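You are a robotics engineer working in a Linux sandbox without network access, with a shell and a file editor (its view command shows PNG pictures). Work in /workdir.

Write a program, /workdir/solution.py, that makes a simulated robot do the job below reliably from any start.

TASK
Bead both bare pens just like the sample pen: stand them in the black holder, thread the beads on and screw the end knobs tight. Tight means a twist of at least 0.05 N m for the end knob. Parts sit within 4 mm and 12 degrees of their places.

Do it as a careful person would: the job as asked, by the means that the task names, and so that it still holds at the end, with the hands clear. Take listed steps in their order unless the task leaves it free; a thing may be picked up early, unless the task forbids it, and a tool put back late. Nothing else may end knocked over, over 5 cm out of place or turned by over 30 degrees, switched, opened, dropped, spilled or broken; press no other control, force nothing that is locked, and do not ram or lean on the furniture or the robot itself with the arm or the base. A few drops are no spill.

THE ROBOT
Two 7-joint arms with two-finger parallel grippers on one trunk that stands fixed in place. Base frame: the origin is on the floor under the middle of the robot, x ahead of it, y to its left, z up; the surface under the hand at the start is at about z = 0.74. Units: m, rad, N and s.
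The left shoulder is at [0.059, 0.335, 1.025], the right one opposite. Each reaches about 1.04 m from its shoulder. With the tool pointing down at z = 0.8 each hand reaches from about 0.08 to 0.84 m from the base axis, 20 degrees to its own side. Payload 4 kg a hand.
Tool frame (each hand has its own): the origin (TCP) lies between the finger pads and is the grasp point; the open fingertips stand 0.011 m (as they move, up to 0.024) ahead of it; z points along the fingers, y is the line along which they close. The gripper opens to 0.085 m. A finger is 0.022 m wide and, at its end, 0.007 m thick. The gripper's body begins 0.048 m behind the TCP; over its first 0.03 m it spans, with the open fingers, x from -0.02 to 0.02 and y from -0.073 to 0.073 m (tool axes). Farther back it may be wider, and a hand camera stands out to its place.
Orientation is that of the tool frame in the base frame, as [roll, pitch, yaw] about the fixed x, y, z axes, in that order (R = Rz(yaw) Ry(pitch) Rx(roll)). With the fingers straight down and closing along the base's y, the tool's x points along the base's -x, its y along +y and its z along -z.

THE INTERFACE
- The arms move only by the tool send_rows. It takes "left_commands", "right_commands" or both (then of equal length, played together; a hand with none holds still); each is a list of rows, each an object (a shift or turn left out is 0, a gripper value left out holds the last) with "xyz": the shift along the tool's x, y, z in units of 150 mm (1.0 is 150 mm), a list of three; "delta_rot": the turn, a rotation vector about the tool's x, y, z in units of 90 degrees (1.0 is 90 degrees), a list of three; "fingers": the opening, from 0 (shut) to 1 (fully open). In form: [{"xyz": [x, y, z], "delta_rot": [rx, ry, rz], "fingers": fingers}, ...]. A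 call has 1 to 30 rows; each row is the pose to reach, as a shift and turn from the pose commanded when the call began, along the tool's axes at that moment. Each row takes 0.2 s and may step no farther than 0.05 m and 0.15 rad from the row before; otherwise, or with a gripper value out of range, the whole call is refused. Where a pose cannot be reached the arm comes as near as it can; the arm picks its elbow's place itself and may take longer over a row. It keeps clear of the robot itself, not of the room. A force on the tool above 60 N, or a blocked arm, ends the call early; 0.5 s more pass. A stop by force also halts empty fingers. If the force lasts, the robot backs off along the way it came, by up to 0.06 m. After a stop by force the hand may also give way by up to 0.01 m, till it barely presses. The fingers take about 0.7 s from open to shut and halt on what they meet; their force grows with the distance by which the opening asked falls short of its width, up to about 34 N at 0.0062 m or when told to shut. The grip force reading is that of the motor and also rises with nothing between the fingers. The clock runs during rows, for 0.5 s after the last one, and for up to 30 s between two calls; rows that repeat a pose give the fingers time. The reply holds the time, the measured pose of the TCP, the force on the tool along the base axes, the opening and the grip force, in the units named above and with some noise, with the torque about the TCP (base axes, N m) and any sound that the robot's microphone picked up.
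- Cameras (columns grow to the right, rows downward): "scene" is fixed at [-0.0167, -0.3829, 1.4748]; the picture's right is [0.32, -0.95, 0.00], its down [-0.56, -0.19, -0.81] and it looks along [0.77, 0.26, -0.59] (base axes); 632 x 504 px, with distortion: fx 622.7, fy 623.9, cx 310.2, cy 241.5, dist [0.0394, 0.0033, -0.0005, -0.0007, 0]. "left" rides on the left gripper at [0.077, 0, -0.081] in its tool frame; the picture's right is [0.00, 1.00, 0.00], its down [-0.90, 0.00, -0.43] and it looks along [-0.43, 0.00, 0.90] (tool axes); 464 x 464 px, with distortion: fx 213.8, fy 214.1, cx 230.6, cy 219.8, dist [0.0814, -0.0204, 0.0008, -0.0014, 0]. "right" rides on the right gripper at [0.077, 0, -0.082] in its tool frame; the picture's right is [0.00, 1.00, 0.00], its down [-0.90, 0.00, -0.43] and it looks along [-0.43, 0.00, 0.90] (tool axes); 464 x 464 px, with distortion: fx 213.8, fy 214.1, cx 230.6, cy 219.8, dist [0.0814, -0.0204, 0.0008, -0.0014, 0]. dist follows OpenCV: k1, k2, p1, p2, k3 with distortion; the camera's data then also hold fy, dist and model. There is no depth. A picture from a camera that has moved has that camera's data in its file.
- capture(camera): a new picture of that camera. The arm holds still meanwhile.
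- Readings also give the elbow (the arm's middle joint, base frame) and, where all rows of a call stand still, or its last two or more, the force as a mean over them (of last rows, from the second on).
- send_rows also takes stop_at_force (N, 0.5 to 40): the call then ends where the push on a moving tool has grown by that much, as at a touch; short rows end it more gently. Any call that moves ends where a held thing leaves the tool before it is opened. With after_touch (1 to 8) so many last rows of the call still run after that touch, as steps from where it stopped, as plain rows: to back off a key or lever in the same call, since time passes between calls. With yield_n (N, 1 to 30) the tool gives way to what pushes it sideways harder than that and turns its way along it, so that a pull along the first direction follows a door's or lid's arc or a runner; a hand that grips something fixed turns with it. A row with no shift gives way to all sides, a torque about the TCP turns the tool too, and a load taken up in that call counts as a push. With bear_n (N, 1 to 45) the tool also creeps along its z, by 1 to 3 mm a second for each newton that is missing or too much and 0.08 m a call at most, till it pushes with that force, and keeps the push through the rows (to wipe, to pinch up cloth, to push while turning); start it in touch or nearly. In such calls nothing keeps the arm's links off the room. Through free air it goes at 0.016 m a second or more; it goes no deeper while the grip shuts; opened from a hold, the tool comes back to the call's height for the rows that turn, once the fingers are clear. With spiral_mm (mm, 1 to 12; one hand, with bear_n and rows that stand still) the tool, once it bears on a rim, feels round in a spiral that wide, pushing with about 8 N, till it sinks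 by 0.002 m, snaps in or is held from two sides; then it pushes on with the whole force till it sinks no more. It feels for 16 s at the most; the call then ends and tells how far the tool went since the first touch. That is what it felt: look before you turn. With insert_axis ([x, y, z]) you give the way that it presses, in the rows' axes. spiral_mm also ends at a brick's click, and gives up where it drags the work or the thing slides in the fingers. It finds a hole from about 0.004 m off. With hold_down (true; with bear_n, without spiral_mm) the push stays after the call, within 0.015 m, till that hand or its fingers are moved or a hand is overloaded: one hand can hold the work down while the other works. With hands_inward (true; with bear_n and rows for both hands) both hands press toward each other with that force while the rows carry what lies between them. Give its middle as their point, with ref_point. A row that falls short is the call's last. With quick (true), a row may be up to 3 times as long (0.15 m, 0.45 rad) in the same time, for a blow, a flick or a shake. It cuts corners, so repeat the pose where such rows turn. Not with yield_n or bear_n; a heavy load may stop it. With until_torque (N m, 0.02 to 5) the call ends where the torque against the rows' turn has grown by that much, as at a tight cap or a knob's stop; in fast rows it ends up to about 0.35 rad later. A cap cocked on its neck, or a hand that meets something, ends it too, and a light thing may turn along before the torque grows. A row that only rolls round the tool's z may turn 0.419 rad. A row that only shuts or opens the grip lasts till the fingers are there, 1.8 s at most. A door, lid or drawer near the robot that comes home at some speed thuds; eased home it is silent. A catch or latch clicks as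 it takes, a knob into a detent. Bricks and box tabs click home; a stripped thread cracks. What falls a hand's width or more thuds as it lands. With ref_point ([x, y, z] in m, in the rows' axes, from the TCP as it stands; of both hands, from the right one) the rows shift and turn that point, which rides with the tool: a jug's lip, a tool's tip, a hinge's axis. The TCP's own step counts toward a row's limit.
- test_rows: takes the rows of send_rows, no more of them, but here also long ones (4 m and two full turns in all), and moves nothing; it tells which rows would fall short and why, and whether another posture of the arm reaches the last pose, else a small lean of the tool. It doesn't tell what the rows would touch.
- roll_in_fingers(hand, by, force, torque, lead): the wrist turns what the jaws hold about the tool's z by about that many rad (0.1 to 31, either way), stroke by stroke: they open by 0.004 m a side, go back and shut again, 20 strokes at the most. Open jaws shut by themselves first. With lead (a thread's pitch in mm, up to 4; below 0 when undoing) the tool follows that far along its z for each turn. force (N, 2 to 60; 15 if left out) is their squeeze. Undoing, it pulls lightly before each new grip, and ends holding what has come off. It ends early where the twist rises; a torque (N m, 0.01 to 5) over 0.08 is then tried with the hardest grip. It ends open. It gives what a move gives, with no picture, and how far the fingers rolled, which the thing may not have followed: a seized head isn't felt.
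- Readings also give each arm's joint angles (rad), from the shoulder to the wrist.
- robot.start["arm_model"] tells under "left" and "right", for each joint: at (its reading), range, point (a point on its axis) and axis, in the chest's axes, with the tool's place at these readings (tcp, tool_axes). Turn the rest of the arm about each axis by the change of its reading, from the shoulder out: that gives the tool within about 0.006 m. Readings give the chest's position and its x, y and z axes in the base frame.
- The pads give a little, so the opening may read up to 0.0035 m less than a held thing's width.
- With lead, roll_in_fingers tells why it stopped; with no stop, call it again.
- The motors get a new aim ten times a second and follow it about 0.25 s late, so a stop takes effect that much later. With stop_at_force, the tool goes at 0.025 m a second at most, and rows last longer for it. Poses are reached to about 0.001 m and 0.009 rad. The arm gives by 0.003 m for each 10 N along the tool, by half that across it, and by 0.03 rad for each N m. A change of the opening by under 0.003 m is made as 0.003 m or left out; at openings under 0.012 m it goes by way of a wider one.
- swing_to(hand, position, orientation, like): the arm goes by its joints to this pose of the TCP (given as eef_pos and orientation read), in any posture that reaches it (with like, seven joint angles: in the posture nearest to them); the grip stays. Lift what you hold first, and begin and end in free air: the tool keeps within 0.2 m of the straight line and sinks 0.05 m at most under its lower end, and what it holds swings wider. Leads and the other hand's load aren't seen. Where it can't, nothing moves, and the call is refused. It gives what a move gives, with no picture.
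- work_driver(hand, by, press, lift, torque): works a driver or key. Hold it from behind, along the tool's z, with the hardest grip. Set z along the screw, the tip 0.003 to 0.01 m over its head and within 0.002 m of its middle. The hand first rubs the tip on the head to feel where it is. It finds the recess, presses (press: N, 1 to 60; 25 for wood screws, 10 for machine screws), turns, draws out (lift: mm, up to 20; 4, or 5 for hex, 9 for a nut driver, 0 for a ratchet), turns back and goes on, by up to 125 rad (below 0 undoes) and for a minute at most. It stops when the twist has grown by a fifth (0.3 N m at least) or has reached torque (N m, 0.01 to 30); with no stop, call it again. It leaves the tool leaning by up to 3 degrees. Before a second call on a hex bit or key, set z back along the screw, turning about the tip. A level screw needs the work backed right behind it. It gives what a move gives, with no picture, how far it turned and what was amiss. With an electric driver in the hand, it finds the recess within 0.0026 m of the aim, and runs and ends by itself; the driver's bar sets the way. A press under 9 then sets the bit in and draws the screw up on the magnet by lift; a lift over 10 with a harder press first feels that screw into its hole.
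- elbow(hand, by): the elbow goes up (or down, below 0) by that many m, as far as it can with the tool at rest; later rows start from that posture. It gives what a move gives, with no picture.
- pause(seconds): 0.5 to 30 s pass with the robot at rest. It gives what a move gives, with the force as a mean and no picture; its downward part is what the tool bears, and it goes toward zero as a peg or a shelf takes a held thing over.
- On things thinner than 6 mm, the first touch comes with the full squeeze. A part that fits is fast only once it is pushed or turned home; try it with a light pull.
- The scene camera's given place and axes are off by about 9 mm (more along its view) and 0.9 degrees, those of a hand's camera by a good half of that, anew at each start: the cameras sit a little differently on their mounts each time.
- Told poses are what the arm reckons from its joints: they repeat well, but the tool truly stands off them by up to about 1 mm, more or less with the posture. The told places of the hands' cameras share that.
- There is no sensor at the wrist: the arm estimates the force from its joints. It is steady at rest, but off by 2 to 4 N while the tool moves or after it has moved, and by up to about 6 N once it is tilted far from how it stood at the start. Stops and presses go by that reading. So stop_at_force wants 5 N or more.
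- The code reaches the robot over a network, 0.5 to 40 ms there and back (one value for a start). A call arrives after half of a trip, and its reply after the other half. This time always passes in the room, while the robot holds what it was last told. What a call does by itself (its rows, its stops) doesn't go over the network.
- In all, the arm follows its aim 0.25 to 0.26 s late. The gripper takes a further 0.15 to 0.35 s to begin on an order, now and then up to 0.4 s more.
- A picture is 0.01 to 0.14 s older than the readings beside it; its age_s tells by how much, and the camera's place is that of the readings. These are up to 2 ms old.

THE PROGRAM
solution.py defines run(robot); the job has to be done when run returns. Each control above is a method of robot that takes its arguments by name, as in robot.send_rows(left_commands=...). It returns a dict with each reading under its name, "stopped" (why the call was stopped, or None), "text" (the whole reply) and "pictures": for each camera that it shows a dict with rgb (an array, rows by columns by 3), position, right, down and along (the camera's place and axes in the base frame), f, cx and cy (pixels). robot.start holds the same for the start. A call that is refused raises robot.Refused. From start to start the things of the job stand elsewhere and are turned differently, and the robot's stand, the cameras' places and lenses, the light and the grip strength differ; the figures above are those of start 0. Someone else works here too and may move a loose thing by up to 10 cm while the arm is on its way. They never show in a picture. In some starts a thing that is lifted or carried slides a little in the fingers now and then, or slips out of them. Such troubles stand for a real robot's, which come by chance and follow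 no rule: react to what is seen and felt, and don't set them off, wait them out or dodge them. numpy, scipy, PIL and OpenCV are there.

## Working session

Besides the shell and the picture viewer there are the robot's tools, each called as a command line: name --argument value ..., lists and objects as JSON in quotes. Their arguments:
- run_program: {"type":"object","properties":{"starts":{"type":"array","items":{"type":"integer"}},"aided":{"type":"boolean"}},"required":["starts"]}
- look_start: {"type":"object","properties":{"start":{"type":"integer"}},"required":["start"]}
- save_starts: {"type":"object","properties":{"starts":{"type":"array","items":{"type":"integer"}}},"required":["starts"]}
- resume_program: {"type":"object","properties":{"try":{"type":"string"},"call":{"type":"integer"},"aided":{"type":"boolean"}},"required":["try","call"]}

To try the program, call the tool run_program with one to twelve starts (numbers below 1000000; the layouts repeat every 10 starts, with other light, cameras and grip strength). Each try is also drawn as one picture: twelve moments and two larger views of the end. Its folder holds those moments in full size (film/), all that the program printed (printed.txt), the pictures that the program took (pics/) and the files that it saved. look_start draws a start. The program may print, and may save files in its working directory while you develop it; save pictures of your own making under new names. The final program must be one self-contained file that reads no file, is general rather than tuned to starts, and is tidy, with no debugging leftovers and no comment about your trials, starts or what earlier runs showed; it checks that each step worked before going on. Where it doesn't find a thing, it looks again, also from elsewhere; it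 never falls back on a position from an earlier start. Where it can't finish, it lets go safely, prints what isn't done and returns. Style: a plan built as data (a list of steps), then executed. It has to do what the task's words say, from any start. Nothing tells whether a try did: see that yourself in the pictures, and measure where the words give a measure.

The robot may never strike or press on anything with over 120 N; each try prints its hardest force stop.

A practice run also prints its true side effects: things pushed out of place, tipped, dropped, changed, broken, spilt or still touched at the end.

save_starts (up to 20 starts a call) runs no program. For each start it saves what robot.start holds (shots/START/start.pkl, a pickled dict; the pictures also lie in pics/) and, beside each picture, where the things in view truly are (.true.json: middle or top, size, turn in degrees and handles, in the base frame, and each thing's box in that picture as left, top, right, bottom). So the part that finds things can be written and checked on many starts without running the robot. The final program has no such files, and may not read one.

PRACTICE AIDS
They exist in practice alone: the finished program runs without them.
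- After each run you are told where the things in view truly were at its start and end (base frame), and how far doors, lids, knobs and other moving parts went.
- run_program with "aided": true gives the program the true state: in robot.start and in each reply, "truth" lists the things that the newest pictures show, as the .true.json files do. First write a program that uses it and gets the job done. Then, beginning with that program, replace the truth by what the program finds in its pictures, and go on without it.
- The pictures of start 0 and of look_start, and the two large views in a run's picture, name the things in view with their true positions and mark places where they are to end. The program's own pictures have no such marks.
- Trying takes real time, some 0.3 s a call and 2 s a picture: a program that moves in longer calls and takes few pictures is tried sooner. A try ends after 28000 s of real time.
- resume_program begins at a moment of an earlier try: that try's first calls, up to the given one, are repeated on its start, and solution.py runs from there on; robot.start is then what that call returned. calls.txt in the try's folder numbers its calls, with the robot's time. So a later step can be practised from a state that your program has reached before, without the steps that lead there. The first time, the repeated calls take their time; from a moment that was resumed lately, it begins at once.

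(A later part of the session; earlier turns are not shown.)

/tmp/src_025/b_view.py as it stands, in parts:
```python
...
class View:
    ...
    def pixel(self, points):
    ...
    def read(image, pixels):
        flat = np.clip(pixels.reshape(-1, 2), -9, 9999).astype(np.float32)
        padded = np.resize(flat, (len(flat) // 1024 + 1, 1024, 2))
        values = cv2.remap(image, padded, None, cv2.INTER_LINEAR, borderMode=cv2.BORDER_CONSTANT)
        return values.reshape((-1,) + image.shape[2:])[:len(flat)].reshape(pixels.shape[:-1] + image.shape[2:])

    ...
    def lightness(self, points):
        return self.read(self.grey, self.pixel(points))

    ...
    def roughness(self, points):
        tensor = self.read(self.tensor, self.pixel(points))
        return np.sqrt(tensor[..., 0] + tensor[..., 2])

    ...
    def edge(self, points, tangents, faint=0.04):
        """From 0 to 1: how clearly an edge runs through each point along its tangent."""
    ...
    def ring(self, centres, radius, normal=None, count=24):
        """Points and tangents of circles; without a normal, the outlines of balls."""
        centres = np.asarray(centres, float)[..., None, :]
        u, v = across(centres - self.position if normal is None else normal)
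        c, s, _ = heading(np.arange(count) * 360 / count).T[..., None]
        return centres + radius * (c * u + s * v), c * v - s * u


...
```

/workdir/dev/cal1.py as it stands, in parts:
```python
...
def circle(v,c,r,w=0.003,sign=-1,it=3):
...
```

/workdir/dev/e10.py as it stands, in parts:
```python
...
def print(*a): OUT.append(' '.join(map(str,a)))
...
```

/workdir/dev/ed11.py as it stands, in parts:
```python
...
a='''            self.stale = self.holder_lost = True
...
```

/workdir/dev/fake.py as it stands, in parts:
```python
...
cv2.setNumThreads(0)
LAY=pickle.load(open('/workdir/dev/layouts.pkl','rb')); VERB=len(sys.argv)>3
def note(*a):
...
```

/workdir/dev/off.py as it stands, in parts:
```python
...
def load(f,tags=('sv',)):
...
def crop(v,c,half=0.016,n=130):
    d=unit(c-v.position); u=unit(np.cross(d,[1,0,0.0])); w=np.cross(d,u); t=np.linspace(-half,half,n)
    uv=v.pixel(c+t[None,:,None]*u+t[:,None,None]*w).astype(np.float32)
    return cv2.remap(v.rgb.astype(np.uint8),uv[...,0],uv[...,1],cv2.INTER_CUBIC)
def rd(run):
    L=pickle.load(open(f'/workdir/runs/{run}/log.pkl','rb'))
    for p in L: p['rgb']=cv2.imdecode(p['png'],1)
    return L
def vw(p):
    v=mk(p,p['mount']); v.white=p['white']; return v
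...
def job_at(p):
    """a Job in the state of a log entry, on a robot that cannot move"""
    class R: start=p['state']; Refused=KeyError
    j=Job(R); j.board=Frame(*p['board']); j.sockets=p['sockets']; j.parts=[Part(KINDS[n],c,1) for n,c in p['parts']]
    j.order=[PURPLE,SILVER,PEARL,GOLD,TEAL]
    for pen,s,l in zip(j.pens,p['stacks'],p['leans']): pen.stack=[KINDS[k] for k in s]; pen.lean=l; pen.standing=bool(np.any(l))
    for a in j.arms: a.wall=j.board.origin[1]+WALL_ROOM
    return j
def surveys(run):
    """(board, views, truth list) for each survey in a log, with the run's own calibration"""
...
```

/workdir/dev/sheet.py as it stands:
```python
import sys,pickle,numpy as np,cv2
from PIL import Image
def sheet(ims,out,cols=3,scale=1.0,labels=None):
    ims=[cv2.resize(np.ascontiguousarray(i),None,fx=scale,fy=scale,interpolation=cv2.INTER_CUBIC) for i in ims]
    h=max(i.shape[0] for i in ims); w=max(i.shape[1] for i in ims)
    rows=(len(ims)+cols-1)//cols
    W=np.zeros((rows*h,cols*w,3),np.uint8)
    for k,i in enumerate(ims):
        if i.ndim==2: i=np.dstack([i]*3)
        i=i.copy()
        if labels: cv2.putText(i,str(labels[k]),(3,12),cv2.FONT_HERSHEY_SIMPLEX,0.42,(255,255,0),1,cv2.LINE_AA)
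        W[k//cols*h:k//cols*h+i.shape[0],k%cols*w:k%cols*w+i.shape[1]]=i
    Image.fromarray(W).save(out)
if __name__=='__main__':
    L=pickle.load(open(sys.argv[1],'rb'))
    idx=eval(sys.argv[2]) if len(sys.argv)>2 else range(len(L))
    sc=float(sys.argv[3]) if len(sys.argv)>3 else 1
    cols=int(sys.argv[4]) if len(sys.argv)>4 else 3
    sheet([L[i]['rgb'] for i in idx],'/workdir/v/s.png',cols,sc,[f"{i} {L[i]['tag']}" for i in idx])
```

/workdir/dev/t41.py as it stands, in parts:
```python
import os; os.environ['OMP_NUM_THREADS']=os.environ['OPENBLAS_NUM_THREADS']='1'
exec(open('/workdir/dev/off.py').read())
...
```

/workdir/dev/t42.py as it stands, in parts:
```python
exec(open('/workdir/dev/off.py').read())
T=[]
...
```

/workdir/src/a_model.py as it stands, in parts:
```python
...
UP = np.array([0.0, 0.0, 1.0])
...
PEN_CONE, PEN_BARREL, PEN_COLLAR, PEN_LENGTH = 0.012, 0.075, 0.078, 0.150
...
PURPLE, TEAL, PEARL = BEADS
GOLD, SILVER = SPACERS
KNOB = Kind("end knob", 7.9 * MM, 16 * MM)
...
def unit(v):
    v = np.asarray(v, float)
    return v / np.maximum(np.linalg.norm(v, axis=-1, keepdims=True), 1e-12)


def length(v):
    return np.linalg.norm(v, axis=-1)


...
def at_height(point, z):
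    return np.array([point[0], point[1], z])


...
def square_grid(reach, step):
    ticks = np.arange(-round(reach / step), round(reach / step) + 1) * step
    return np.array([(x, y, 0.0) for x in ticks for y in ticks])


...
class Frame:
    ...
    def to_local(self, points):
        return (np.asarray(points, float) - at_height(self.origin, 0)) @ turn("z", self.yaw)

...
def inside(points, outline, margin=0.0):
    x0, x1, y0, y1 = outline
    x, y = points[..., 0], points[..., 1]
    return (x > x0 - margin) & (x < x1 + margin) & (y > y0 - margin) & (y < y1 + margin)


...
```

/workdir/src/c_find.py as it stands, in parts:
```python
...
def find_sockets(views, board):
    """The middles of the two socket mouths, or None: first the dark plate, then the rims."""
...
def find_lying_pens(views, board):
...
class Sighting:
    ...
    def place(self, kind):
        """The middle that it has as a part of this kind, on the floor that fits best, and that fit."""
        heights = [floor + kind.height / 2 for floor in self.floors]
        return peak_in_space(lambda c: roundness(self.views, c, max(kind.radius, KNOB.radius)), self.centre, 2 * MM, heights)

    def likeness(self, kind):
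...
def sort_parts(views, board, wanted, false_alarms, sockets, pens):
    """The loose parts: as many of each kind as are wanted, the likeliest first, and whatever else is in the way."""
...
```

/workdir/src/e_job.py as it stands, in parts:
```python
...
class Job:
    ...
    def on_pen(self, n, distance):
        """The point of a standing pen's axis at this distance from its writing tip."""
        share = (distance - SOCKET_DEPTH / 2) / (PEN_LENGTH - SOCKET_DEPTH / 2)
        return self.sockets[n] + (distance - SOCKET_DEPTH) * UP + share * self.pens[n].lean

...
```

View /workdir/v/a.png

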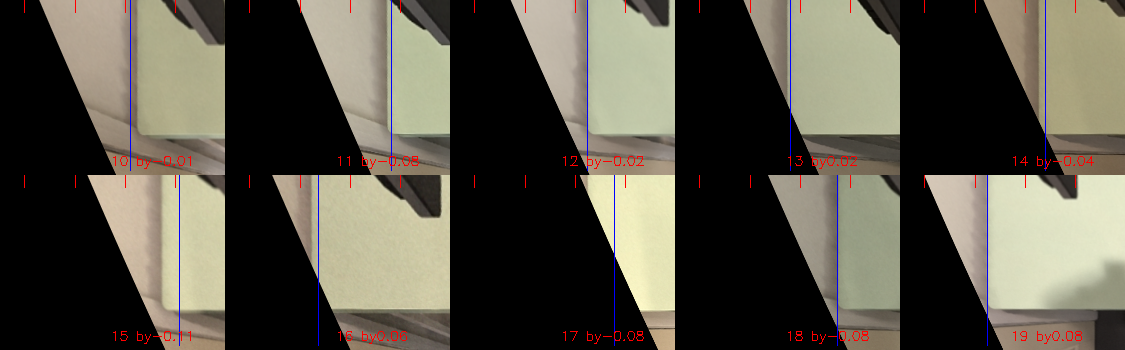

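```bash
cd /workdir && tail -n 14 runs/026_start11/notes.txt | cut -c1-520 | head -8; echo; grep -n -A60 "STEP put the end knob on pen 2" runs/026_start15/notes.txt | grep -v stroke | cut -c1-250 | head -36
```

```text
 468.2 #109 grasp pearl bead right -4 0.33 0.0258
 476.7 #110 hover pearl bead 0.565 [0.33 0.33 0.  ]
 476.7 #110 hole [0.07 0.   1.  ] 0.581
 485.0 #110 HEARD ['heard: thud']
 485.0 #110 STOPPED stopped in row 12 (right hand): the held thing left the tool; the commanded pose is now the measured one
 485.0 #110 TROUBLE the right arm stopped: stopped in row 12 (right hand): the held thing left the tool; the commanded pose is now the measured one carry_out/call/thread/bring_over_rod/go/travel/send
 525.3 #124 stock [('teal b', 0.32, 0.62, -0.282, 0.761), ('gold s', 0.57, 0.656, -0.31, 0.761), ('pearl ', 0.19, 0.897, 0.085, 0.748), ('end kn', 0.19, 0.551, 0.084, 0.748), ('end kn', 0.15, 0.826, -0.243, 0.756), ('other ', 0.35, 0.713, -0.213, 0.765), ('other ', 0.33, 0.658, 0.144, 0.765), ('other ', 0.0, 0.6, -0.212, 0.765)] 0 [[0.789, -0.096, 0.792], [0.765, -0.019, 0.792]]
 534.9 #125 TROUBLE there is no room to look from carry_out/call/thread/fetch/examine/look_round

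177:1193.2 #239 STEP put the end knob on pen 2
178-1224.4 #244 examine 0.0864 [1.5 1.  0. ]
179-1224.4 #244 TROUBLE the end knob is no longer where it was carry_out/call/put_on_knob/fetch/examine/give_up
180-1263.0 #258 stock [('end kn', 0.1, 0.604, 0.137, 0.756), ('other ', 0.37, 0.679, -0.241, 0.765), ('other ', 0.28, 0.684, 0.122, 0.765), ('other ', 0.0, 0.567, -0.222, 0.765)] 0 [[0.736, -0.09, 0.792], [0.817, -0.101, 0.792]]
181-1294.9 #263 examine 0.0809 [-0.5 -4.5  0. ]
182-1294.9 #263 TROUBLE the end knob is no longer where it was carry_out/call/put_on_knob/fetch/examine/give_up
183-1333.6 #277 stock [('end kn', 0.11, 0.6, 0.121, 0.756), ('other ', 0.39, 0.68, -0.241, 0.765), ('other ', 0.3, 0.684, 0.122, 0.765), ('other ', 0.0, 0.567, -0.222, 0.765)] 0 [[0.736, -0.09, 0.792], [0.817, -0.101, 0.792]]
184-1365.2 #282 examine 0.0977 [0.5 1.  0. ]
185-1365.2 #282 TROUBLE the end knob is no longer where it was carry_out/call/put_on_knob/fetch/examine/give_up
186-1404.1 #296 stock [('end kn', 0.07, 0.603, 0.145, 0.756), ('other ', 0.4, 0.681, -0.24, 0.765), ('other ', 0.3, 0.684, 0.122, 0.765), ('other ', 0.0, 0.567, -0.222, 0.765)] 0 [[0.736, -0.09, 0.792], [0.817, -0.101, 0.792]]
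187-1436.5 #301 examine 0.0699 [2.5 1.5 0. ]
188-1436.5 #301 TROUBLE the end knob is no longer where it was carry_out/call/put_on_knob/fetch/examine/give_up
189-1475.4 #315 stock [('end kn', 0.09, 0.603, 0.129, 0.761), ('other ', 0.37, 0.679, -0.241, 0.765), ('other ', 0.3, 0.684, 0.122, 0.765), ('other ', 0.0, 0.567, -0.222, 0.765)] 0 [[0.736, -0.09, 0.792], [0.817, -0.101, 0.792]]
190-1508.8 #320 examine 0.0651 [-3.   2.5  0. ]
191-1508.8 #320 TROUBLE the end knob is no longer where it was carry_out/call/put_on_knob/fetch/examine/give_up
192-1547.7 #334 stock [('end kn', 0.08, 0.595, 0.086, 0.756), ('other ', 0.38, 0.679, -0.241, 0.765), ('other ', 0.28, 0.684, 0.122, 0.765), ('other ', 0.0, 0.567, -0.222, 0.765)] 0 [[0.736, -0.09, 0.792], [0.817, -0.101, 0.792]]
193-1581.8 #339 examine 0.0821 [0.  1.5 0. ]
194-1581.8 #339 TROUBLE the end knob is no longer where it was carry_out/call/put_on_knob/fetch/examine/give_up
195-1620.8 #353 stock [('end kn', 0.05, 0.596, 0.102, 0.756), ('other ', 0.36, 0.679, -0.241, 0.765), ('other ', 0.3, 0.684, 0.122, 0.765), ('other ', 0.0, 0.567, -0.222, 0.765)] 0 [[0.736, -0.09, 0.792], [0.817, -0.101, 0.792]]
196-1653.7 #358 examine 0.0655 [-3.5  2.5  0. ]
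197-1653.7 #358 TROUBLE the end knob is no longer where it was carry_out/call/put_on_knob/fetch/examine/give_up
198-1692.9 #372 stock [('end kn', 0.07, 0.774, -0.214, 0.756), ('other ', 0.4, 0.68, -0.241, 0.765), ('other ', 0.31, 0.684, 0.122, 0.765), ('other ', 0.0, 0.567, -0.222, 0.765)] 0 [[0.736, -0.09, 0.792], [0.817, -0.101, 0.792]]
199-1716.5 #376 examine 0.219 [ 0. -1.  0.]
200-1716.5 #376 examined end knob [0. 0. 1.]
201-1716.5 #376 grasp end knob right 44 0.09 0.0238
202-1720.6 #377 hover end knob 0.413 [0.67 1.33 0.  ]
203-1735.3 #381 rod 1 0.008 0.61 [-1.56 -0.44  0.  ]
204-1737.2 #382 held 0.49 [-0.9 -0.7  0. ]
205-1743.2 #382 knob (0, 4.2) [-1.3   3.49  8.3 ] [2.6 0.9 2. ]
206-1752.5 #386 rod 1 0.008 0.62 [-1.44 -0.28  0.  ]
207-1754.3 #387 held 0.5 [-0.8 -0.7  0. ]
208-1760.3 #387 knob (0, 0) [-0.05  0.25  5.69] [1.6 2.4 5.6]
209-1768.3 #390 sits end knob 0.19 0.00751
210-1768.3 #390 STEP screw the end knob of pen 2 tight
211-1768.3 #390 screw right 70 (np.int64(0), np.int64(-60))
212-1776.6 #391 barrel 0.458 [-1.41  0.51 -0.  ]
```

```bash
cd /workdir && grep -A52 "STEP put the end knob on pen 1" runs/026_start18/notes.txt | cut -c1-170; echo; grep -B3 -A5 "TROUBLE" runs/026_start17/notes.txt | cut -c1-200;  grep -B3 -A5 "TROUBLE" runs/026_start16/notes.txt | cut -c1-200
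```

```text
 541.4 #129 STEP put the end knob on pen 1
 574.8 #134 examine 0.273 [-1.  1.  0.]
 574.8 #134 examined end knob [-0.91  0.26  0.31]
 574.8 #134 rehandle right 60 25 (np.int64(5), np.float64(0.0), array([-0.08, -0.92, -0.38]))
 587.8 #135 hover end knob 0.333 [-1.17  0.08  0.  ]
 595.2 #135 TROUBLE the fingers shut to 17.5 mm on what should be 15.8 mm carry_out/call/put_on_knob/fetch/rehandle/lift/close_in
 637.7 #149 stock [('end kn', 0.14, 0.701, -0.265, 0.761), ('end kn', 0.13, 0.569, 0.111, 0.756), ('other ', 0.4, 0.653, 0.153, 0.765), ('other ', 0.36, 0.706, -0.206, 0.
 662.2 #154 examine 0.23 [-3.  1.  0.]
 662.2 #154 examined end knob [-0.94  0.33  0.1 ]
 662.2 #154 rehandle right 48 65 (np.int64(5), np.float64(0.0), array([-0.07, -0.92, -0.39]))
 674.5 #155 hover end knob 0.322 [1.25 0.5  0.  ]
 679.4 #155 TROUBLE the fingers shut to 18.0 mm on what should be 15.8 mm carry_out/call/put_on_knob/fetch/rehandle/lift/close_in
 720.6 #169 stock [('end kn', 0.17, 0.701, -0.265, 0.761), ('end kn', 0.14, 0.569, 0.111, 0.756), ('other ', 0.38, 0.654, 0.153, 0.765), ('other ', 0.36, 0.707, -0.206, 0
 744.6 #174 examine 0.248 [-1.5  1.   0. ]
 744.6 #174 examined end knob [-0.94  0.34 -0.03]
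 744.6 #174 rehandle right 228 -45 (np.int64(5), np.float64(0.0), array([ 0.29,  0.93, -0.24]))
 760.8 #175 hover end knob 0.362 [-1.33  2.17  0.  ]
 767.3 #175 TROUBLE the fingers shut to 18.0 mm on what should be 15.8 mm carry_out/call/put_on_knob/fetch/rehandle/lift/close_in
 809.0 #189 stock [('end kn', 0.13, 0.699, -0.263, 0.761), ('end kn', 0.13, 0.569, 0.111, 0.756), ('other ', 0.41, 0.654, 0.153, 0.765), ('other ', 0.36, 0.709, 0.054, 0.
 833.7 #194 examine 0.242 [-0.5  0.   0. ]
 833.7 #194 examined end knob [-0.96  0.27  0.03]
 833.7 #194 rehandle right 48 -15 (np.int64(-35), np.float64(0.001231306273374799), array([-0.43, -0.9 ,  0.08]))
 850.3 #195 hover end knob 0.379 [-0.25 -1.    0.  ]
 856.4 #195 TROUBLE the fingers shut to 18.0 mm on what should be 15.8 mm carry_out/call/put_on_knob/fetch/rehandle/lift/close_in
 896.0 #209 stock [('end kn', 0.13, 0.7, -0.264, 0.761), ('end kn', 0.12, 0.569, 0.111, 0.756), ('other ', 0.42, 0.653, 0.153, 0.765), ('other ', 0.34, 0.708, -0.206, 0.7
 921.1 #214 examine 0.209 [-2.5  1.   0. ]
 921.1 #214 examined end knob [-0.94  0.3   0.17]
 921.1 #214 rehandle right 36 35 (np.int64(-5), np.float64(0.0), array([-0.38, -0.79, -0.48]))
 936.3 #215 hover end knob 0.448 [1.67 0.5  0.  ]
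 943.0 #215 TROUBLE the fingers shut to 18.4 mm on what should be 15.8 mm carry_out/call/put_on_knob/fetch/rehandle/lift/close_in
 983.4 #229 stock [('end kn', 0.14, 0.699, -0.264, 0.761), ('end kn', 0.09, 0.569, 0.111, 0.756), ('other ', 0.4, 0.654, 0.153, 0.765), ('other ', 0.33, 0.708, -0.206, 0.
1008.3 #234 examine 0.244 [-1.5  1.5  0. ]
1008.3 #234 examined end knob [-0.94  0.33  0.1 ]
1008.3 #234 rehandle right -7.12 55 (np.int64(-25), np.float64(0.003982750419638653), array([-0.47, -0.21, -0.86]))
1014.2 #235 hover end knob 0.393 [ 2.08 -0.83  0.  ]
1050.8 #240 examine 0.232 [-1.5 -0.5  0. ]
1050.8 #240 examined end knob [0. 0. 1.]
1050.8 #240 grasp end knob right 28 0.02 0.0238
1055.2 #241 hover end knob 0.435 [1.67 0.5  0.  ]
1069.2 #245 rod 0 0.008 0.47 [-2.89 -2.61  0.  ]
1071.0 #246 held 0.59 [-1.1   0.45  0.  ]
1077.4 #246 knob (0, 4.2) [-1.75  3.05  7.78] [-1.9  0.9 -0.5]
1084.7 #250 rod 0 0.008 0.49 [-5.06 -4.67  0.  ]
1086.5 #251 held 0.56 [-0.9   0.55  0.  ]
1090.6 #251 knob (0, 0) [ 0.87 -0.04  7.93] [-1.2  0.3 -0.8]
1097.9 #255 rod 0 0.008 0.46 [-4.89 -4.72  0.  ]
1099.7 #256 held 0.57 [-0.9  0.5  0. ]
1105.5 #256 knob (0, 0) [ 0.74 -0.08  7.82] [-3.5  0.  -0.8]
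1112.8 #260 rod 0 0.008 0.46 [-4.22 -4.83  0.  ]
1114.6 #261 held 0.56 [-0.9  0.4  0. ]
1119.5 #261 knob (1.3, 0) [1.48 1.04 4.9 ] [0.  1.4 3.3]
1126.9 #264 sits end knob 0.18 0.0121
1126.9 #264 STEP screw the end knob of pen 1 tight

 314.3 #67 hover pearl bead 0.64 [ 0.58 -0.17  0.  ]
 329.0 #67 grasp pearl bead left -36 0.02 0.0258
 334.1 #68 hover pearl bead 0.108 [4.58 3.83 0.  ]
 334.1 #68 TROUBLE the pearl bead is no longer where it was carry_out/call/thread/fetch/hover_over/give_up
 389.4 #82 stock [('purple', 0.36, 0.718, -0.017, 0.756), ('teal b', 0.48, 0.538, -0.265, 0.748), ('teal b', 0.31, 0.672, 0.079, 0.761), ('gold s', 0.55, 0.606, 0.047, 0.761), ('gold s', 0.53, 0.676, 
 389.4 #82 grasp pearl bead left -4 3.05 0.0258
 397.7 #83 hover pearl bead 0.742 [0.42 0.17 0.  ]
 397.7 #83 hole [0.07 0.   1.  ] 0.942
 412.5 #87 rod 0 0.048 0.35 [1.61 3.56 0.  ]
--
 641.5 #128 hover purple bead 0.407 [1.83 2.42 0.  ]
 657.8 #128 grasp purple bead right 36 1.11 0.0258
 665.1 #129 hover purple bead 0.125 [-5.33 -3.08  0.  ]
 665.1 #129 TROUBLE the purple bead is no longer where it was carry_out/call/thread/fetch/hover_over/give_up
 704.6 #143 stock [('purple', 0.28, 0.647, 0.079, 0.761), ('teal b', 0.3, 0.672, 0.079, 0.761), ('gold s', 0.54, 0.677, -0.307, 0.761), ('silver', 0.43, 0.733, -0.305, 0.761), ('pearl ', 0.2, 0.575, -
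 704.6 #143 grasp purple bead right 4 1.49 0.0258
 713.4 #144 hover purple bead 0.439 [-1.92 -0.67  0.  ]
 713.4 #144 hole [-0.23  0.41  0.88] 0.147
 747.1 #149 examine 0.206 [1.  0.5 0. ]
1245.6 #226 stroke 6.5 0.293 0.0157 0.0107
1260.5 #226 STEP look both pens over
1267.8 #228 order 1.56 2.2
1267.8 #228 TROUBLE the beads on the pen cannot be told apart carry_out/call/inspect/read_order
1279.7 #230 order 1.32 1.99
1286.9 #232 order 0.48 1.8
```

```bash
cd /workdir && cat > dev/mkthings.py <<'E'
import os; os.environ['OMP_NUM_THREADS']=os.environ['OPENBLAS_NUM_THREADS']='1'
exec(open('/workdir/dev/off.py').read())
LAY=pickle.load(open('/workdir/dev/layouts.pkl','rb')); out=[]
_S=Sighting; got=[]
class Sighting(_S):
    def __init__(s,*a): super().__init__(*a); got.append(s)
for run in sys.argv[2:]:
    lay=LAY[int(run[-1])]; K=[np.array(t['centre']) for t in lay['truth'] if t['name']=='end knob' and t['centre'][2]<.78]
    for n,(b,V,tr) in enumerate(surveys(run)):
        if len(V)<12 or n>2: continue
        got.clear(); sort_parts(V,b,{},[],find_sockets(V,b),find_lying_pens(V,b))
        KK=K+[np.array(t['centre']) for t in tr if t['name']=='end knob']
        for s in got:
            true=min(length((s.centre-k)[:2]) for k in KK)<.005; lk=s.likeness(KNOB)
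            if lk>.02 or (true and s.score>.07):
                c=s.place(KNOB)[0]; vs=sorted(s.views,key=lambda v: length(v.position-c))
                out.append(dict(run=run,n=n,true=true,lk=lk,pos=b.to_local(c),fits=[s.fits[k] for k in (PEARL,KNOB,SILVER)],sp=s.sparkle,tint=s.tint,dk=s.darkness,nv=len(vs),
                    rings=np.array([v.edge(*v.ring(c,KNOB.radius,None,24)) for v in vs]),crops=[crop(v,c,n=64) for v in vs],dist=[length(v.position-c) for v in vs]))
pickle.dump(out,open(sys.argv[1],'wb'))
E
(python3 dev/mkthings.py /tmp/k1.pkl 025_start{0,2,3,4,5,6,7,8,9} & python3 dev/mkthings.py /tmp/k2.pkl 026_start1{0,1,2,3,4,5,6,7,8,9}; wait)
cat > dev/t43.py <<'E'
exec(open('/workdir/dev/off.py').read())
O=pickle.load(open('/tmp/k1.pkl','rb'))+pickle.load(open('/tmp/k2.pkl','rb'))
T=sorted([o for o in O if o['true']],key=lambda o:o['lk']); F=sorted([o for o in O if not o['true']],key=lambda o:-o['lk'])
print(len(T),len(F))
rows=[]
for o in T[:10]+F[:18]:
    print(o['true'],o['run'][2:],o['n'],'%.3f'%o['lk'],o['pos'].round(3),np.round(o['fits'],2),'sp%.3f'%o['sp'],o['tint'].round(2),'dk%.2f'%o['dk'],o['nv'])
    rows.append(np.hstack((o['crops']+[np.zeros((64,64,3),np.uint8)]*5)[:5]))
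cv2.imwrite('v/a.png',np.hstack([np.vstack(rows[i*7:i*7+7]) for i in range(4)])[...,::-1])
E
python3 dev/t43.py
```

```text
69 344
True 6_start13 0 0.052 [-0.013 -0.105  0.756] [0.13 0.12 0.14] sp0.064 [-0.  0.] dk0.31 6
True 5_start3 1 0.054 [-0.179  0.047  0.748] [0.16 0.13 0.13] sp0.045 [-0.01 -0.05] dk0.00 4
True 5_start6 0 0.055 [ 0.109 -0.096  0.756] [0.13 0.11 0.12] sp0.036 [ 0.   -0.01] dk0.00 4
True 6_start15 0 0.067 [ 0.105 -0.088  0.756] [0.12 0.1  0.12] sp0.040 [-0.01  0.01] dk0.02 4
True 6_start15 2 0.072 [ 0.105 -0.087  0.756] [0.12 0.11 0.11] sp0.039 [-0.01  0.01] dk0.03 4
True 5_start2 0 0.077 [ 0.08  -0.18   0.756] [0.14 0.13 0.13] sp0.051 [-0.01  0.01] dk0.02 7
True 5_start6 1 0.086 [ 0.107 -0.096  0.756] [0.14 0.13 0.12] sp0.039 [-0.   -0.01] dk0.00 7
True 5_start2 1 0.094 [ 0.08  -0.178  0.756] [0.15 0.13 0.13] sp0.041 [-0.01  0.01] dk0.01 5
True 5_start2 2 0.096 [ 0.08  -0.179  0.756] [0.15 0.13 0.14] sp0.048 [-0.    0.01] dk0.02 8
True 6_start16 0 0.099 [ 0.109 -0.097  0.756] [0.12 0.12 0.09] sp0.033 [-0.01 -0.01] dk0.00 4
False 5_start5 1 0.413 [0.019 0.228 0.765] [0.41 0.51 0.53] sp0.093 [-0.04 -0.02] dk0.03 5
False 5_start5 0 0.399 [0.017 0.228 0.765] [0.5  0.53 0.54] sp0.088 [-0.06 -0.01] dk0.03 6
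False 5_start2 0 0.398 [ 0.019 -0.228  0.765] [0.46 0.53 0.57] sp0.119 [-0.01 -0.01] dk0.04 5
False 5_start8 0 0.365 [0.018 0.228 0.765] [0.47 0.53 0.59] sp0.093 [-0.01 -0.02] dk0.03 5
False 6_start19 0 0.336 [ 0.019 -0.228  0.765] [0.41 0.48 0.52] sp0.081 [-0.02 -0.02] dk0.04 6
False 5_start5 0 0.333 [ 0.019 -0.229  0.765] [0.44 0.51 0.57] sp0.091 [-0.01 -0.01] dk0.05 6
False 5_start9 0 0.328 [0.018 0.227 0.765] [0.48 0.51 0.58] sp0.099 [-0.03 -0.01] dk0.02 5
False 6_start10 0 0.318 [0.018 0.228 0.765] [0.48 0.53 0.58] sp0.087 [-0.06 -0.01] dk0.04 6
False 5_start2 0 0.308 [0.019 0.228 0.765] [0.44 0.52 0.6 ] sp0.082 [-0.02 -0.03] dk0.00 6
False 6_start13 0 0.300 [ 0.018 -0.227  0.765] [0.39 0.47 0.52] sp0.089 [-0.02 -0.01] dk0.10 6
False 5_start7 0 0.297 [0.019 0.228 0.765] [0.46 0.51 0.59] sp0.100 [-0.02 -0.03] dk0.01 6
False 5_start4 0 0.286 [ 0.019 -0.228  0.765] [0.45 0.49 0.58] sp0.091 [-0.02 -0.  ] dk0.02 6
False 5_start0 0 0.284 [ 0.019 -0.228  0.765] [0.41 0.44 0.48] sp0.107 [-0.03 -0.01] dk0.10 6
False 6_start19 0 0.284 [0.019 0.228 0.765] [0.48 0.51 0.6 ] sp0.084 [-0.02 -0.02] dk0.02 6
False 5_start9 0 0.282 [ 0.019 -0.229  0.765] [0.43 0.48 0.56] sp0.088 [-0.03 -0.  ] dk0.03 6
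False 6_start12 0 0.274 [ 0.018 -0.226  0.765] [0.41 0.46 0.53] sp0.096 [-0.03  0.  ] dk0.05 6
False 5_start0 0 0.261 [0.019 0.228 0.765] [0.45 0.48 0.58] sp0.094 [-0.04 -0.01] dk0.02 6
False 6_start13 0 0.258 [0.019 0.228 0.765] [0.45 0.48 0.58] sp0.123 [-0.03 -0.01] dk0.06 6
```

View /workdir/v/a.png

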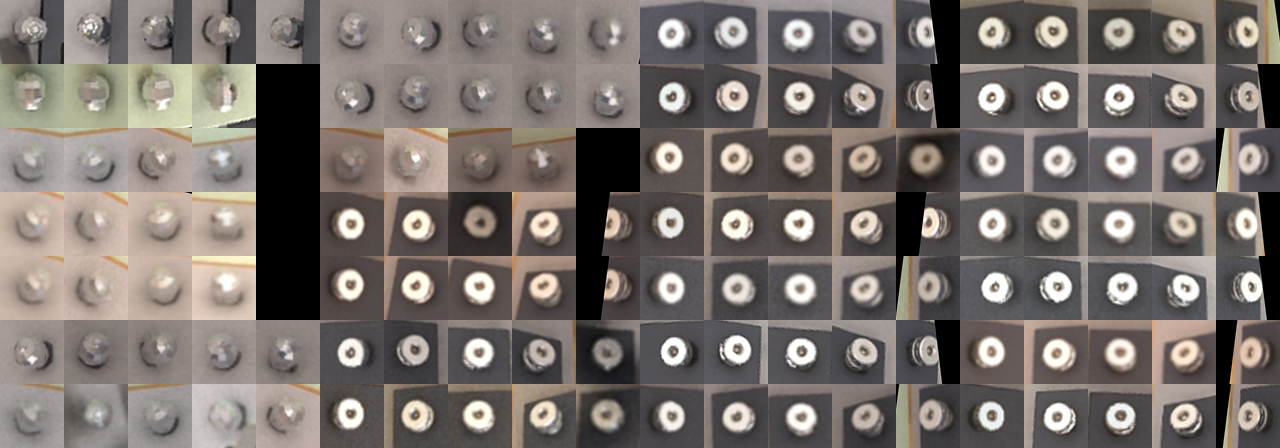

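```bash
cd /workdir && python3 - <<'E'
s=open('/workdir/dev/mkthings.py').read()
s=s.replace("            if lk>.02 or","            if not true and min(length((s.centre-np.array(t['centre']))[:2]) for t in lay['truth']+tr if 'bead' in t['name'][-4:] or 'spacer' in t['name'])<.006: continue\n            if lk>.02 or")
s=s.replace("rings=","around=np.array([[v.roughness(v.ring(c,r,None,32)[0]) for r in (.003,.0055,.011,.013)] for v in vs]),light=np.array([[v.lightness(v.ring(c,r,None,32)[0]) for r in (.003,.0055,.007,.009,.011,.013)] for v in vs]),rings=")
open('/workdir/dev/mkthings.py','w').write(s)
E
(python3 dev/mkthings.py /tmp/k1.pkl 025_start{0,2,3,4,5,6,7,8,9} & python3 dev/mkthings.py /tmp/k2.pkl 026_start1{0,1,2,3,4,5,6,7,8,9}; wait); sed -i "s/,o\['nv'\])/,o['nv'],'out%.3f'%np.median(np.median(o['around'][:,2:].reshape(o['nv'],-1),1)))/" dev/t43.py; python3 dev/t43.py
```

```text
69 242
True 6_start13 0 0.052 [-0.013 -0.105  0.756] [0.13 0.12 0.14] sp0.064 [-0.  0.] dk0.31 6 out0.024
True 5_start3 1 0.054 [-0.179  0.047  0.748] [0.16 0.13 0.13] sp0.045 [-0.01 -0.05] dk0.00 4 out0.026
True 5_start6 0 0.055 [ 0.109 -0.096  0.756] [0.13 0.11 0.12] sp0.036 [ 0.   -0.01] dk0.00 4 out0.022
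True 6_start15 0 0.067 [ 0.105 -0.088  0.756] [0.12 0.1  0.12] sp0.040 [-0.01  0.01] dk0.02 4 out0.021
True 6_start15 2 0.072 [ 0.105 -0.087  0.756] [0.12 0.11 0.11] sp0.039 [-0.01  0.01] dk0.03 4 out0.019
True 5_start2 0 0.077 [ 0.08  -0.18   0.756] [0.14 0.13 0.13] sp0.051 [-0.01  0.01] dk0.02 7 out0.020
True 5_start6 1 0.086 [ 0.107 -0.096  0.756] [0.14 0.13 0.12] sp0.039 [-0.   -0.01] dk0.00 7 out0.023
True 5_start2 1 0.094 [ 0.08  -0.178  0.756] [0.15 0.13 0.13] sp0.041 [-0.01  0.01] dk0.01 5 out0.019
True 5_start2 2 0.096 [ 0.08  -0.179  0.756] [0.15 0.13 0.14] sp0.048 [-0.    0.01] dk0.02 8 out0.020
True 6_start16 0 0.099 [ 0.109 -0.097  0.756] [0.12 0.12 0.09] sp0.033 [-0.01 -0.01] dk0.00 4 out0.028
False 6_start17 1 0.126 [-0.052  0.177  0.761] [0.48 0.39 0.29] sp0.045 [-0.06 -0.04] dk0.10 6 out0.059
False 6_start17 0 0.113 [-0.121  0.212  0.756] [0.12 0.14 0.13] sp0.137 [-0.01 -0.03] dk0.08 6 out0.138
False 6_start15 2 0.101 [-0.123  0.187  0.756] [0.08 0.11 0.07] sp0.087 [-0.03 -0.03] dk0.00 5 out0.118
False 6_start15 2 0.097 [-0.12   0.213  0.756] [0.07 0.11 0.11] sp0.092 [-0.03 -0.04] dk0.00 5 out0.095
False 6_start15 2 0.095 [-0.12   0.229  0.756] [0.08 0.11 0.09] sp0.086 [-0.02 -0.04] dk0.00 5 out0.080
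False 6_start17 2 0.093 [-0.121  0.221  0.756] [0.1  0.12 0.11] sp0.145 [-0.04 -0.02] dk0.13 4 out0.134
False 5_start6 0 0.093 [-0.122  0.213  0.756] [0.11 0.13 0.14] sp0.133 [-0.01 -0.05] dk0.04 6 out0.138
False 6_start17 0 0.092 [-0.123  0.246  0.756] [0.11 0.11 0.11] sp0.044 [-0.03 -0.02] dk0.00 7 out0.134
False 6_start15 0 0.092 [-0.12   0.177  0.756] [0.1  0.1  0.09] sp0.078 [-0.03 -0.02] dk0.00 7 out0.075
False 6_start15 2 0.091 [-0.12   0.177  0.756] [0.11 0.11 0.08] sp0.079 [-0.03 -0.04] dk0.00 5 out0.079
False 6_start17 2 0.090 [-0.12   0.212  0.756] [0.12 0.13 0.14] sp0.132 [-0.04 -0.02] dk0.09 4 out0.137
False 6_start17 2 0.090 [-0.119  0.176  0.756] [0.09 0.11 0.1 ] sp0.120 [-0.03 -0.01] dk0.15 5 out0.088
False 6_start10 0 0.087 [-0.12   0.212  0.756] [0.12 0.15 0.14] sp0.126 [-0.   -0.06] dk0.06 6 out0.141
False 6_start17 2 0.087 [-0.121  0.236  0.756] [0.1  0.11 0.08] sp0.134 [-0.03 -0.03] dk0.12 3 out0.112
False 6_start15 1 0.085 [-0.12   0.177  0.756] [0.1 0.1 0.1] sp0.080 [-0.02 -0.03] dk0.00 6 out0.079
False 6_start15 0 0.084 [-0.12   0.229  0.756] [0.09 0.09 0.09] sp0.086 [-0.04 -0.02] dk0.00 7 out0.090
False 6_start12 0 0.083 [-0.121  0.213  0.756] [0.11 0.14 0.14] sp0.108 [ 0.01 -0.05] dk0.02 7 out0.125
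False 6_start15 0 0.082 [-0.123  0.188  0.756] [0.08 0.09 0.07] sp0.076 [-0.04 -0.01] dk0.00 7 out0.108
```

View /workdir/v/a.png

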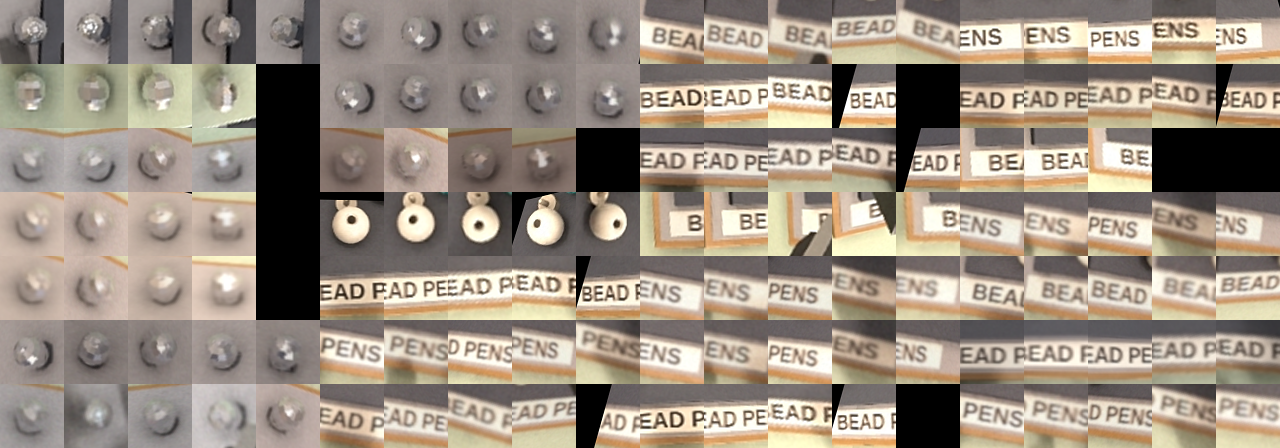

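```bash
cd /workdir && cat > dev/t44.py <<'E'
exec(open('/workdir/dev/off.py').read())
O=pickle.load(open('/tmp/k1.pkl','rb'))+pickle.load(open('/tmp/k2.pkl','rb'))
for o in O:
    o['cl']=np.median(np.median(o['around'][:,2:].reshape(o['nv'],-1),1)); o['lab']=inside(o['pos'],(-.135,-.112,.165,.26))
    fit=o['fits'][1]; o['new']=o['lk']*min(.035/o['cl'],1)*(.4 if o['lab'] else 1)
T=sorted([o for o in O if o['true']],key=lambda o:o['new']); F=sorted([o for o in O if not o['true']],key=lambda o:-o['new'])
rows=[]
for o in T[:8]+F[:12]:
    print(o['true'],o['run'][2:],o['n'],'%.3f -> %.3f'%(o['lk'],o['new']),o['pos'].round(3),np.round(o['fits'],2),'sp%.3f cl%.3f'%(o['sp'],o['cl']),o['tint'].round(2),'dk%.2f'%o['dk'],o['nv'])
print(max(o['cl'] for o in T), sorted(round(o['cl'],3) for o in T)[-12:])
E
python3 dev/t44.py
```

```text
True 6_start18 0 0.120 -> 0.014 [-0.122  0.185  0.756] [0.1  0.13 0.11] sp0.053 cl0.118 [-0.01 -0.02] dk0.00 7
True 6_start18 1 0.129 -> 0.015 [-0.122  0.186  0.756] [0.11 0.14 0.13] sp0.051 cl0.117 [-0.01 -0.02] dk0.00 5
True 6_start18 2 0.139 -> 0.017 [-0.122  0.185  0.756] [0.11 0.15 0.15] sp0.050 cl0.113 [-0.01 -0.02] dk0.00 5
True 5_start8 0 0.157 -> 0.018 [-0.122  0.186  0.756] [0.11 0.16 0.14] sp0.066 cl0.125 [-0.02 -0.  ] dk0.01 7
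True 5_start8 1 0.187 -> 0.021 [-0.122  0.186  0.756] [0.11 0.19 0.14] sp0.053 cl0.125 [-0.02  0.  ] dk0.00 5
True 6_start13 0 0.052 -> 0.052 [-0.013 -0.105  0.756] [0.13 0.12 0.14] sp0.064 cl0.024 [-0.  0.] dk0.31 6
True 5_start3 1 0.054 -> 0.054 [-0.179  0.047  0.748] [0.16 0.13 0.13] sp0.045 cl0.026 [-0.01 -0.05] dk0.00 4
True 5_start6 0 0.055 -> 0.055 [ 0.109 -0.096  0.756] [0.13 0.11 0.12] sp0.036 cl0.022 [ 0.   -0.01] dk0.00 4
False 6_start17 1 0.126 -> 0.075 [-0.052  0.177  0.761] [0.48 0.39 0.29] sp0.045 cl0.059 [-0.06 -0.04] dk0.10 6
False 6_start11 1 0.075 -> 0.075 [0.204 0.169 0.748] [0.2  0.2  0.13] sp0.026 cl0.016 [-0.   -0.07] dk0.00 1
False 5_start5 1 0.049 -> 0.040 [0.127 0.196 0.761] [0.07 0.08 0.07] sp0.039 cl0.043 [ 0.01 -0.01] dk0.31 6
False 6_start15 1 0.048 -> 0.032 [0.127 0.195 0.761] [0.07 0.09 0.07] sp0.027 cl0.052 [-0.01  0.  ] dk0.18 5
False 6_start15 1 0.032 -> 0.031 [-0.108  0.248  0.761] [0.04 0.04 0.04] sp0.037 cl0.036 [-0.   -0.03] dk0.00 7
False 6_start17 0 0.029 -> 0.028 [-0.103 -0.053  0.761] [0.05 0.06 0.04] sp0.034 cl0.036 [ 0.01 -0.01] dk0.40 8
False 5_start2 1 0.027 -> 0.027 [-0.029  0.085  0.756] [0.05 0.07 0.07] sp0.019 cl0.032 [ 0.01 -0.01] dk0.00 5
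False 6_start17 2 0.035 -> 0.026 [0.158 0.03  0.748] [0.06 0.08 0.05] sp0.053 cl0.047 [-0.08  0.  ] dk0.28 3
False 6_start11 1 0.023 -> 0.023 [0.12  0.041 0.756] [0.07 0.08 0.07] sp0.017 cl0.023 [ 0.01 -0.02] dk0.19 4
False 6_start11 1 0.022 -> 0.022 [ 0.142 -0.161  0.748] [0.08 0.09 0.08] sp0.040 cl0.018 [-0.04 -0.1 ] dk0.00 3
False 5_start3 1 0.022 -> 0.022 [0.122 0.035 0.756] [0.05 0.07 0.09] sp0.028 cl0.036 [ 0.02 -0.01] dk0.00 4
False 5_start2 0 0.021 -> 0.021 [-0.032  0.09   0.756] [0.05 0.06 0.06] sp0.017 cl0.031 [ 0.01 -0.01] dk0.00 7
0.1254009 [np.float32(0.034), np.float32(0.035), np.float32(0.036), np.float32(0.037), np.float32(0.041), np.float32(0.046), np.float32(0.049), np.float32(0.113), np.float32(0.117), np.float32(0.118), np.float32(0.125), np.float32(0.125)]
```

```bash
cd /workdir && python3 - <<'E'
s=open('/workdir/dev/mkthings.py').read()
s=s.replace("rings=","flat=[v.lightness(at_height(c,c[2]-.008)+square_grid(.012,.0005)).reshape(49,49) for v in vs],dirs=[unit(v.position-c) for v in vs],rings=",1)
open('/workdir/dev/mkthings.py','w').write(s)
E
(python3 dev/mkthings.py /tmp/k1.pkl 025_start{0,2,3,4,5,6,7,8,9} & python3 dev/mkthings.py /tmp/k2.pkl 026_start1{0,1,2,3,4,5,6,7,8,9}; wait)
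cat > dev/t44.py <<'E'
exec(open('/workdir/dev/off.py').read())
O=pickle.load(open('/tmp/k1.pkl','rb'))+pickle.load(open('/tmp/k2.pkl','rb'))
def flat(o,m=8,sl=3,hp=0):
    P=[p-(cv2.GaussianBlur(p,(0,0),hp) if hp else 0) for p in o['flat'][:5]]
    v=[cv2.matchTemplate(a[m-sl:49-m+sl,m-sl:49-m+sl],b[m:-m,m:-m],cv2.TM_CCOEFF_NORMED).max() for a,b in itertools.combinations(P,2)]
    return np.median(v) if v else 0
for kw in (dict(),dict(hp=4),dict(hp=3,m=12),dict(hp=3,m=12,sl=4)):
    for o in O: o['f']=flat(o,**kw); o['lab']=inside(o['pos'],(-.135,-.112,.165,.26))
    print(kw,'true',np.percentile([o['f'] for o in O if o['true']],[0,50,90,100]),'true on label',np.round([o['f'] for o in O if o['true'] and o['lab']],2),'label',np.percentile([o['f'] for o in O if not o['true'] and o['lab']],[0,5,20,50,100]),'other',np.percentile([o['f'] for o in O if not o['true'] and not o['lab']],[0,20,50,100]))
E
python3 dev/t44.py
```

```text
{} true [-0.03   0.394  0.62   0.748] true on label [0.57 0.59 0.62 0.65 0.67] label [0.573 0.77  0.882 0.92  0.985] other [0.    0.248 0.647 0.926]
{'hp': 4} true [0.013 0.218 0.378 0.45 ] true on label [0.27 0.2  0.19 0.24 0.26] label [0.512 0.692 0.885 0.911 0.959] other [0.    0.137 0.29  0.842]
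{'hp': 3, 'm': 12} true [0.093 0.229 0.405 0.616] true on label [0.24 0.16 0.19 0.2  0.23] label [0.407 0.799 0.882 0.912 0.959] other [-0.003  0.167  0.259  0.723]
{'hp': 3, 'm': 12, 'sl': 4} true [0.143 0.258 0.413 0.616] true on label [0.27 0.19 0.22 0.24 0.24] label [0.472 0.813 0.882 0.913 0.959] other [0.    0.193 0.417 0.821]
```

```bash
cd /workdir && echo entries $(cat runs/02[56]_start*/notes.txt | grep -c " entry ") ; grep " entry True" runs/02[56]_start*/notes.txt | cut -c1-120; for f in runs/026_start*/notes.txt; do echo ${f:13:3} $(grep " knob (" $f | sed 's/.*knob (\(.*\)) \[\(.*\)\] \[.*/\2/' | awk '{printf "%s ", $NF}') "| turns" $(grep -B1 -A0 "STEP \(put the end knob on pen 2\|look\)" $f | grep stroke | awk '{print $4}') "| sits" $(grep " sits " $f | awk '{print $(NF-1)}' | sort -n | head -2) $(grep " sits " $f | awk '{print $NF}' | sort -g | tail -1) "| rod" $(grep " rod " $f | awk '{print $6}' | sort -n | head -1) "| held" $(grep " held 0" $f | awk '{print $4}' | sort -n | head -1) "| hover" $(grep " hover [a-z]* [a-z]* 0" $f | awk '{print $6}' | sort -n | head -3) "| order" $(grep " order " $f | awk '{print $4}'); done
python3 - <<'E'
exec(open('/workdir/dev/off.py').read())
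L=rd('026_start16'); T=[]
for i in range(226,232):
    p=L[i]; j=job_at(p); v=vw(p); n=int(i>=230); c=j.on_pen(n,PEN_COLLAR); im=np.ascontiguousarray(p['rgb'][...,::-1])
    for d in (0,.064): cv2.circle(im,tuple(map(int,v.pixel(c+d*UP))),2,(0,0,255),-1)
    x,y=map(int,v.pixel(c+.03*UP)); T.append(cv2.resize(cv2.getRectSubPix(im,(130,170),(x,y)),None,fx=1.6,fy=1.6)); print(j.pens[n].lean*1e3)
cv2.imwrite('v/a.png',np.hstack(T))
E
```

```text
entries 175
runs/025_start5/notes.txt: 338.0 #81 entry True [ 0.82 -0.38  4.32] [-0.4 -1.6 -0.1]
runs/026_start17/notes.txt: 979.7 #198 entry True [0.56 0.17 8.28] [2.4 4.1 1.6]
t10 8.23 5.48 8.47 5.91 | turns 6.45 | sits 0.147 0.174 0.216 | rod 0.39 | held 0.53 | hover 0.424 0.446 0.456 | order 0.253 0.221 0.323
t11 | turns | sits 0.16 0.166 0.226 | rod 0.44 | held 0.66 | hover 0.414 0.471 0.484 | order 0.233
t12 7.81 5.17 7.47 4.5 | turns 6.5 6.44 | sits 0.143 0.167 0.202 | rod 0.37 | held 0.54 | hover 0.151 0.413 0.418 | order 0.325 0.449 0.316
t13 8. 5.5 7.37 4.68 | turns 6.5 6.6 | sits 0.17 0.182 0.219 | rod 0.41 | held 0.48 | hover 0.177 0.362 0.39 | order 0.24 0.801 0.377
t14 7.4 4.79 7.82 5.05 | turns 6.48 6.44 | sits 0.164 0.194 0.177 | rod 0.32 | held 0.5 | hover 0.414 0.44 0.453 | order 0.332 0.213 0.381
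t15 7.54 4.99 8.3 5.69 | turns 6.5 6.28 | sits 0.149 0.165 0.401 | rod 0.36 | held 0.49 | hover 0.128 0.324 0.413 | order 0.43 0.422 0.382
t16 8.04 5.32 8.28 5.79 | turns 6.5 6.5 | sits 0.146 0.182 0.361 | rod 0.34 | held 0.5 | hover 0.384 0.386 0.425 | order 0.226 1.56 1.32 0.48
t17 7.29 4.62 7.74 5.11 | turns 6.5 6.49 | sits 0.153 0.167 0.217 | rod 0.27 | held 0.52 | hover 0.108 0.125 0.324 | order 0.314 0.452 0.282
t18 7.78 7.93 7.82 4.9 7.21 4.41 | turns 6.45 6.6 | sits 0.18 0.187 0.364 | rod 0.4 | held 0.47 | hover 0.322 0.333 0.362 | order 0.273 0.309 0.351
t19 7.97 5.38 7.73 4.91 | turns 6.5 6.34 | sits 0.181 0.21 0.258 | rod 0.35 | held 0.55 | hover 0.342 0.411 0.449 | order 0.299 0.562 0.419
[-2.111  0.056  0.   ]
[-2.111  0.056  0.   ]
[-2.111  0.056  0.   ]
[-2.111  0.056  0.   ]
[2.556 4.889 0.   ]
[2.556 4.889 0.   ]
```

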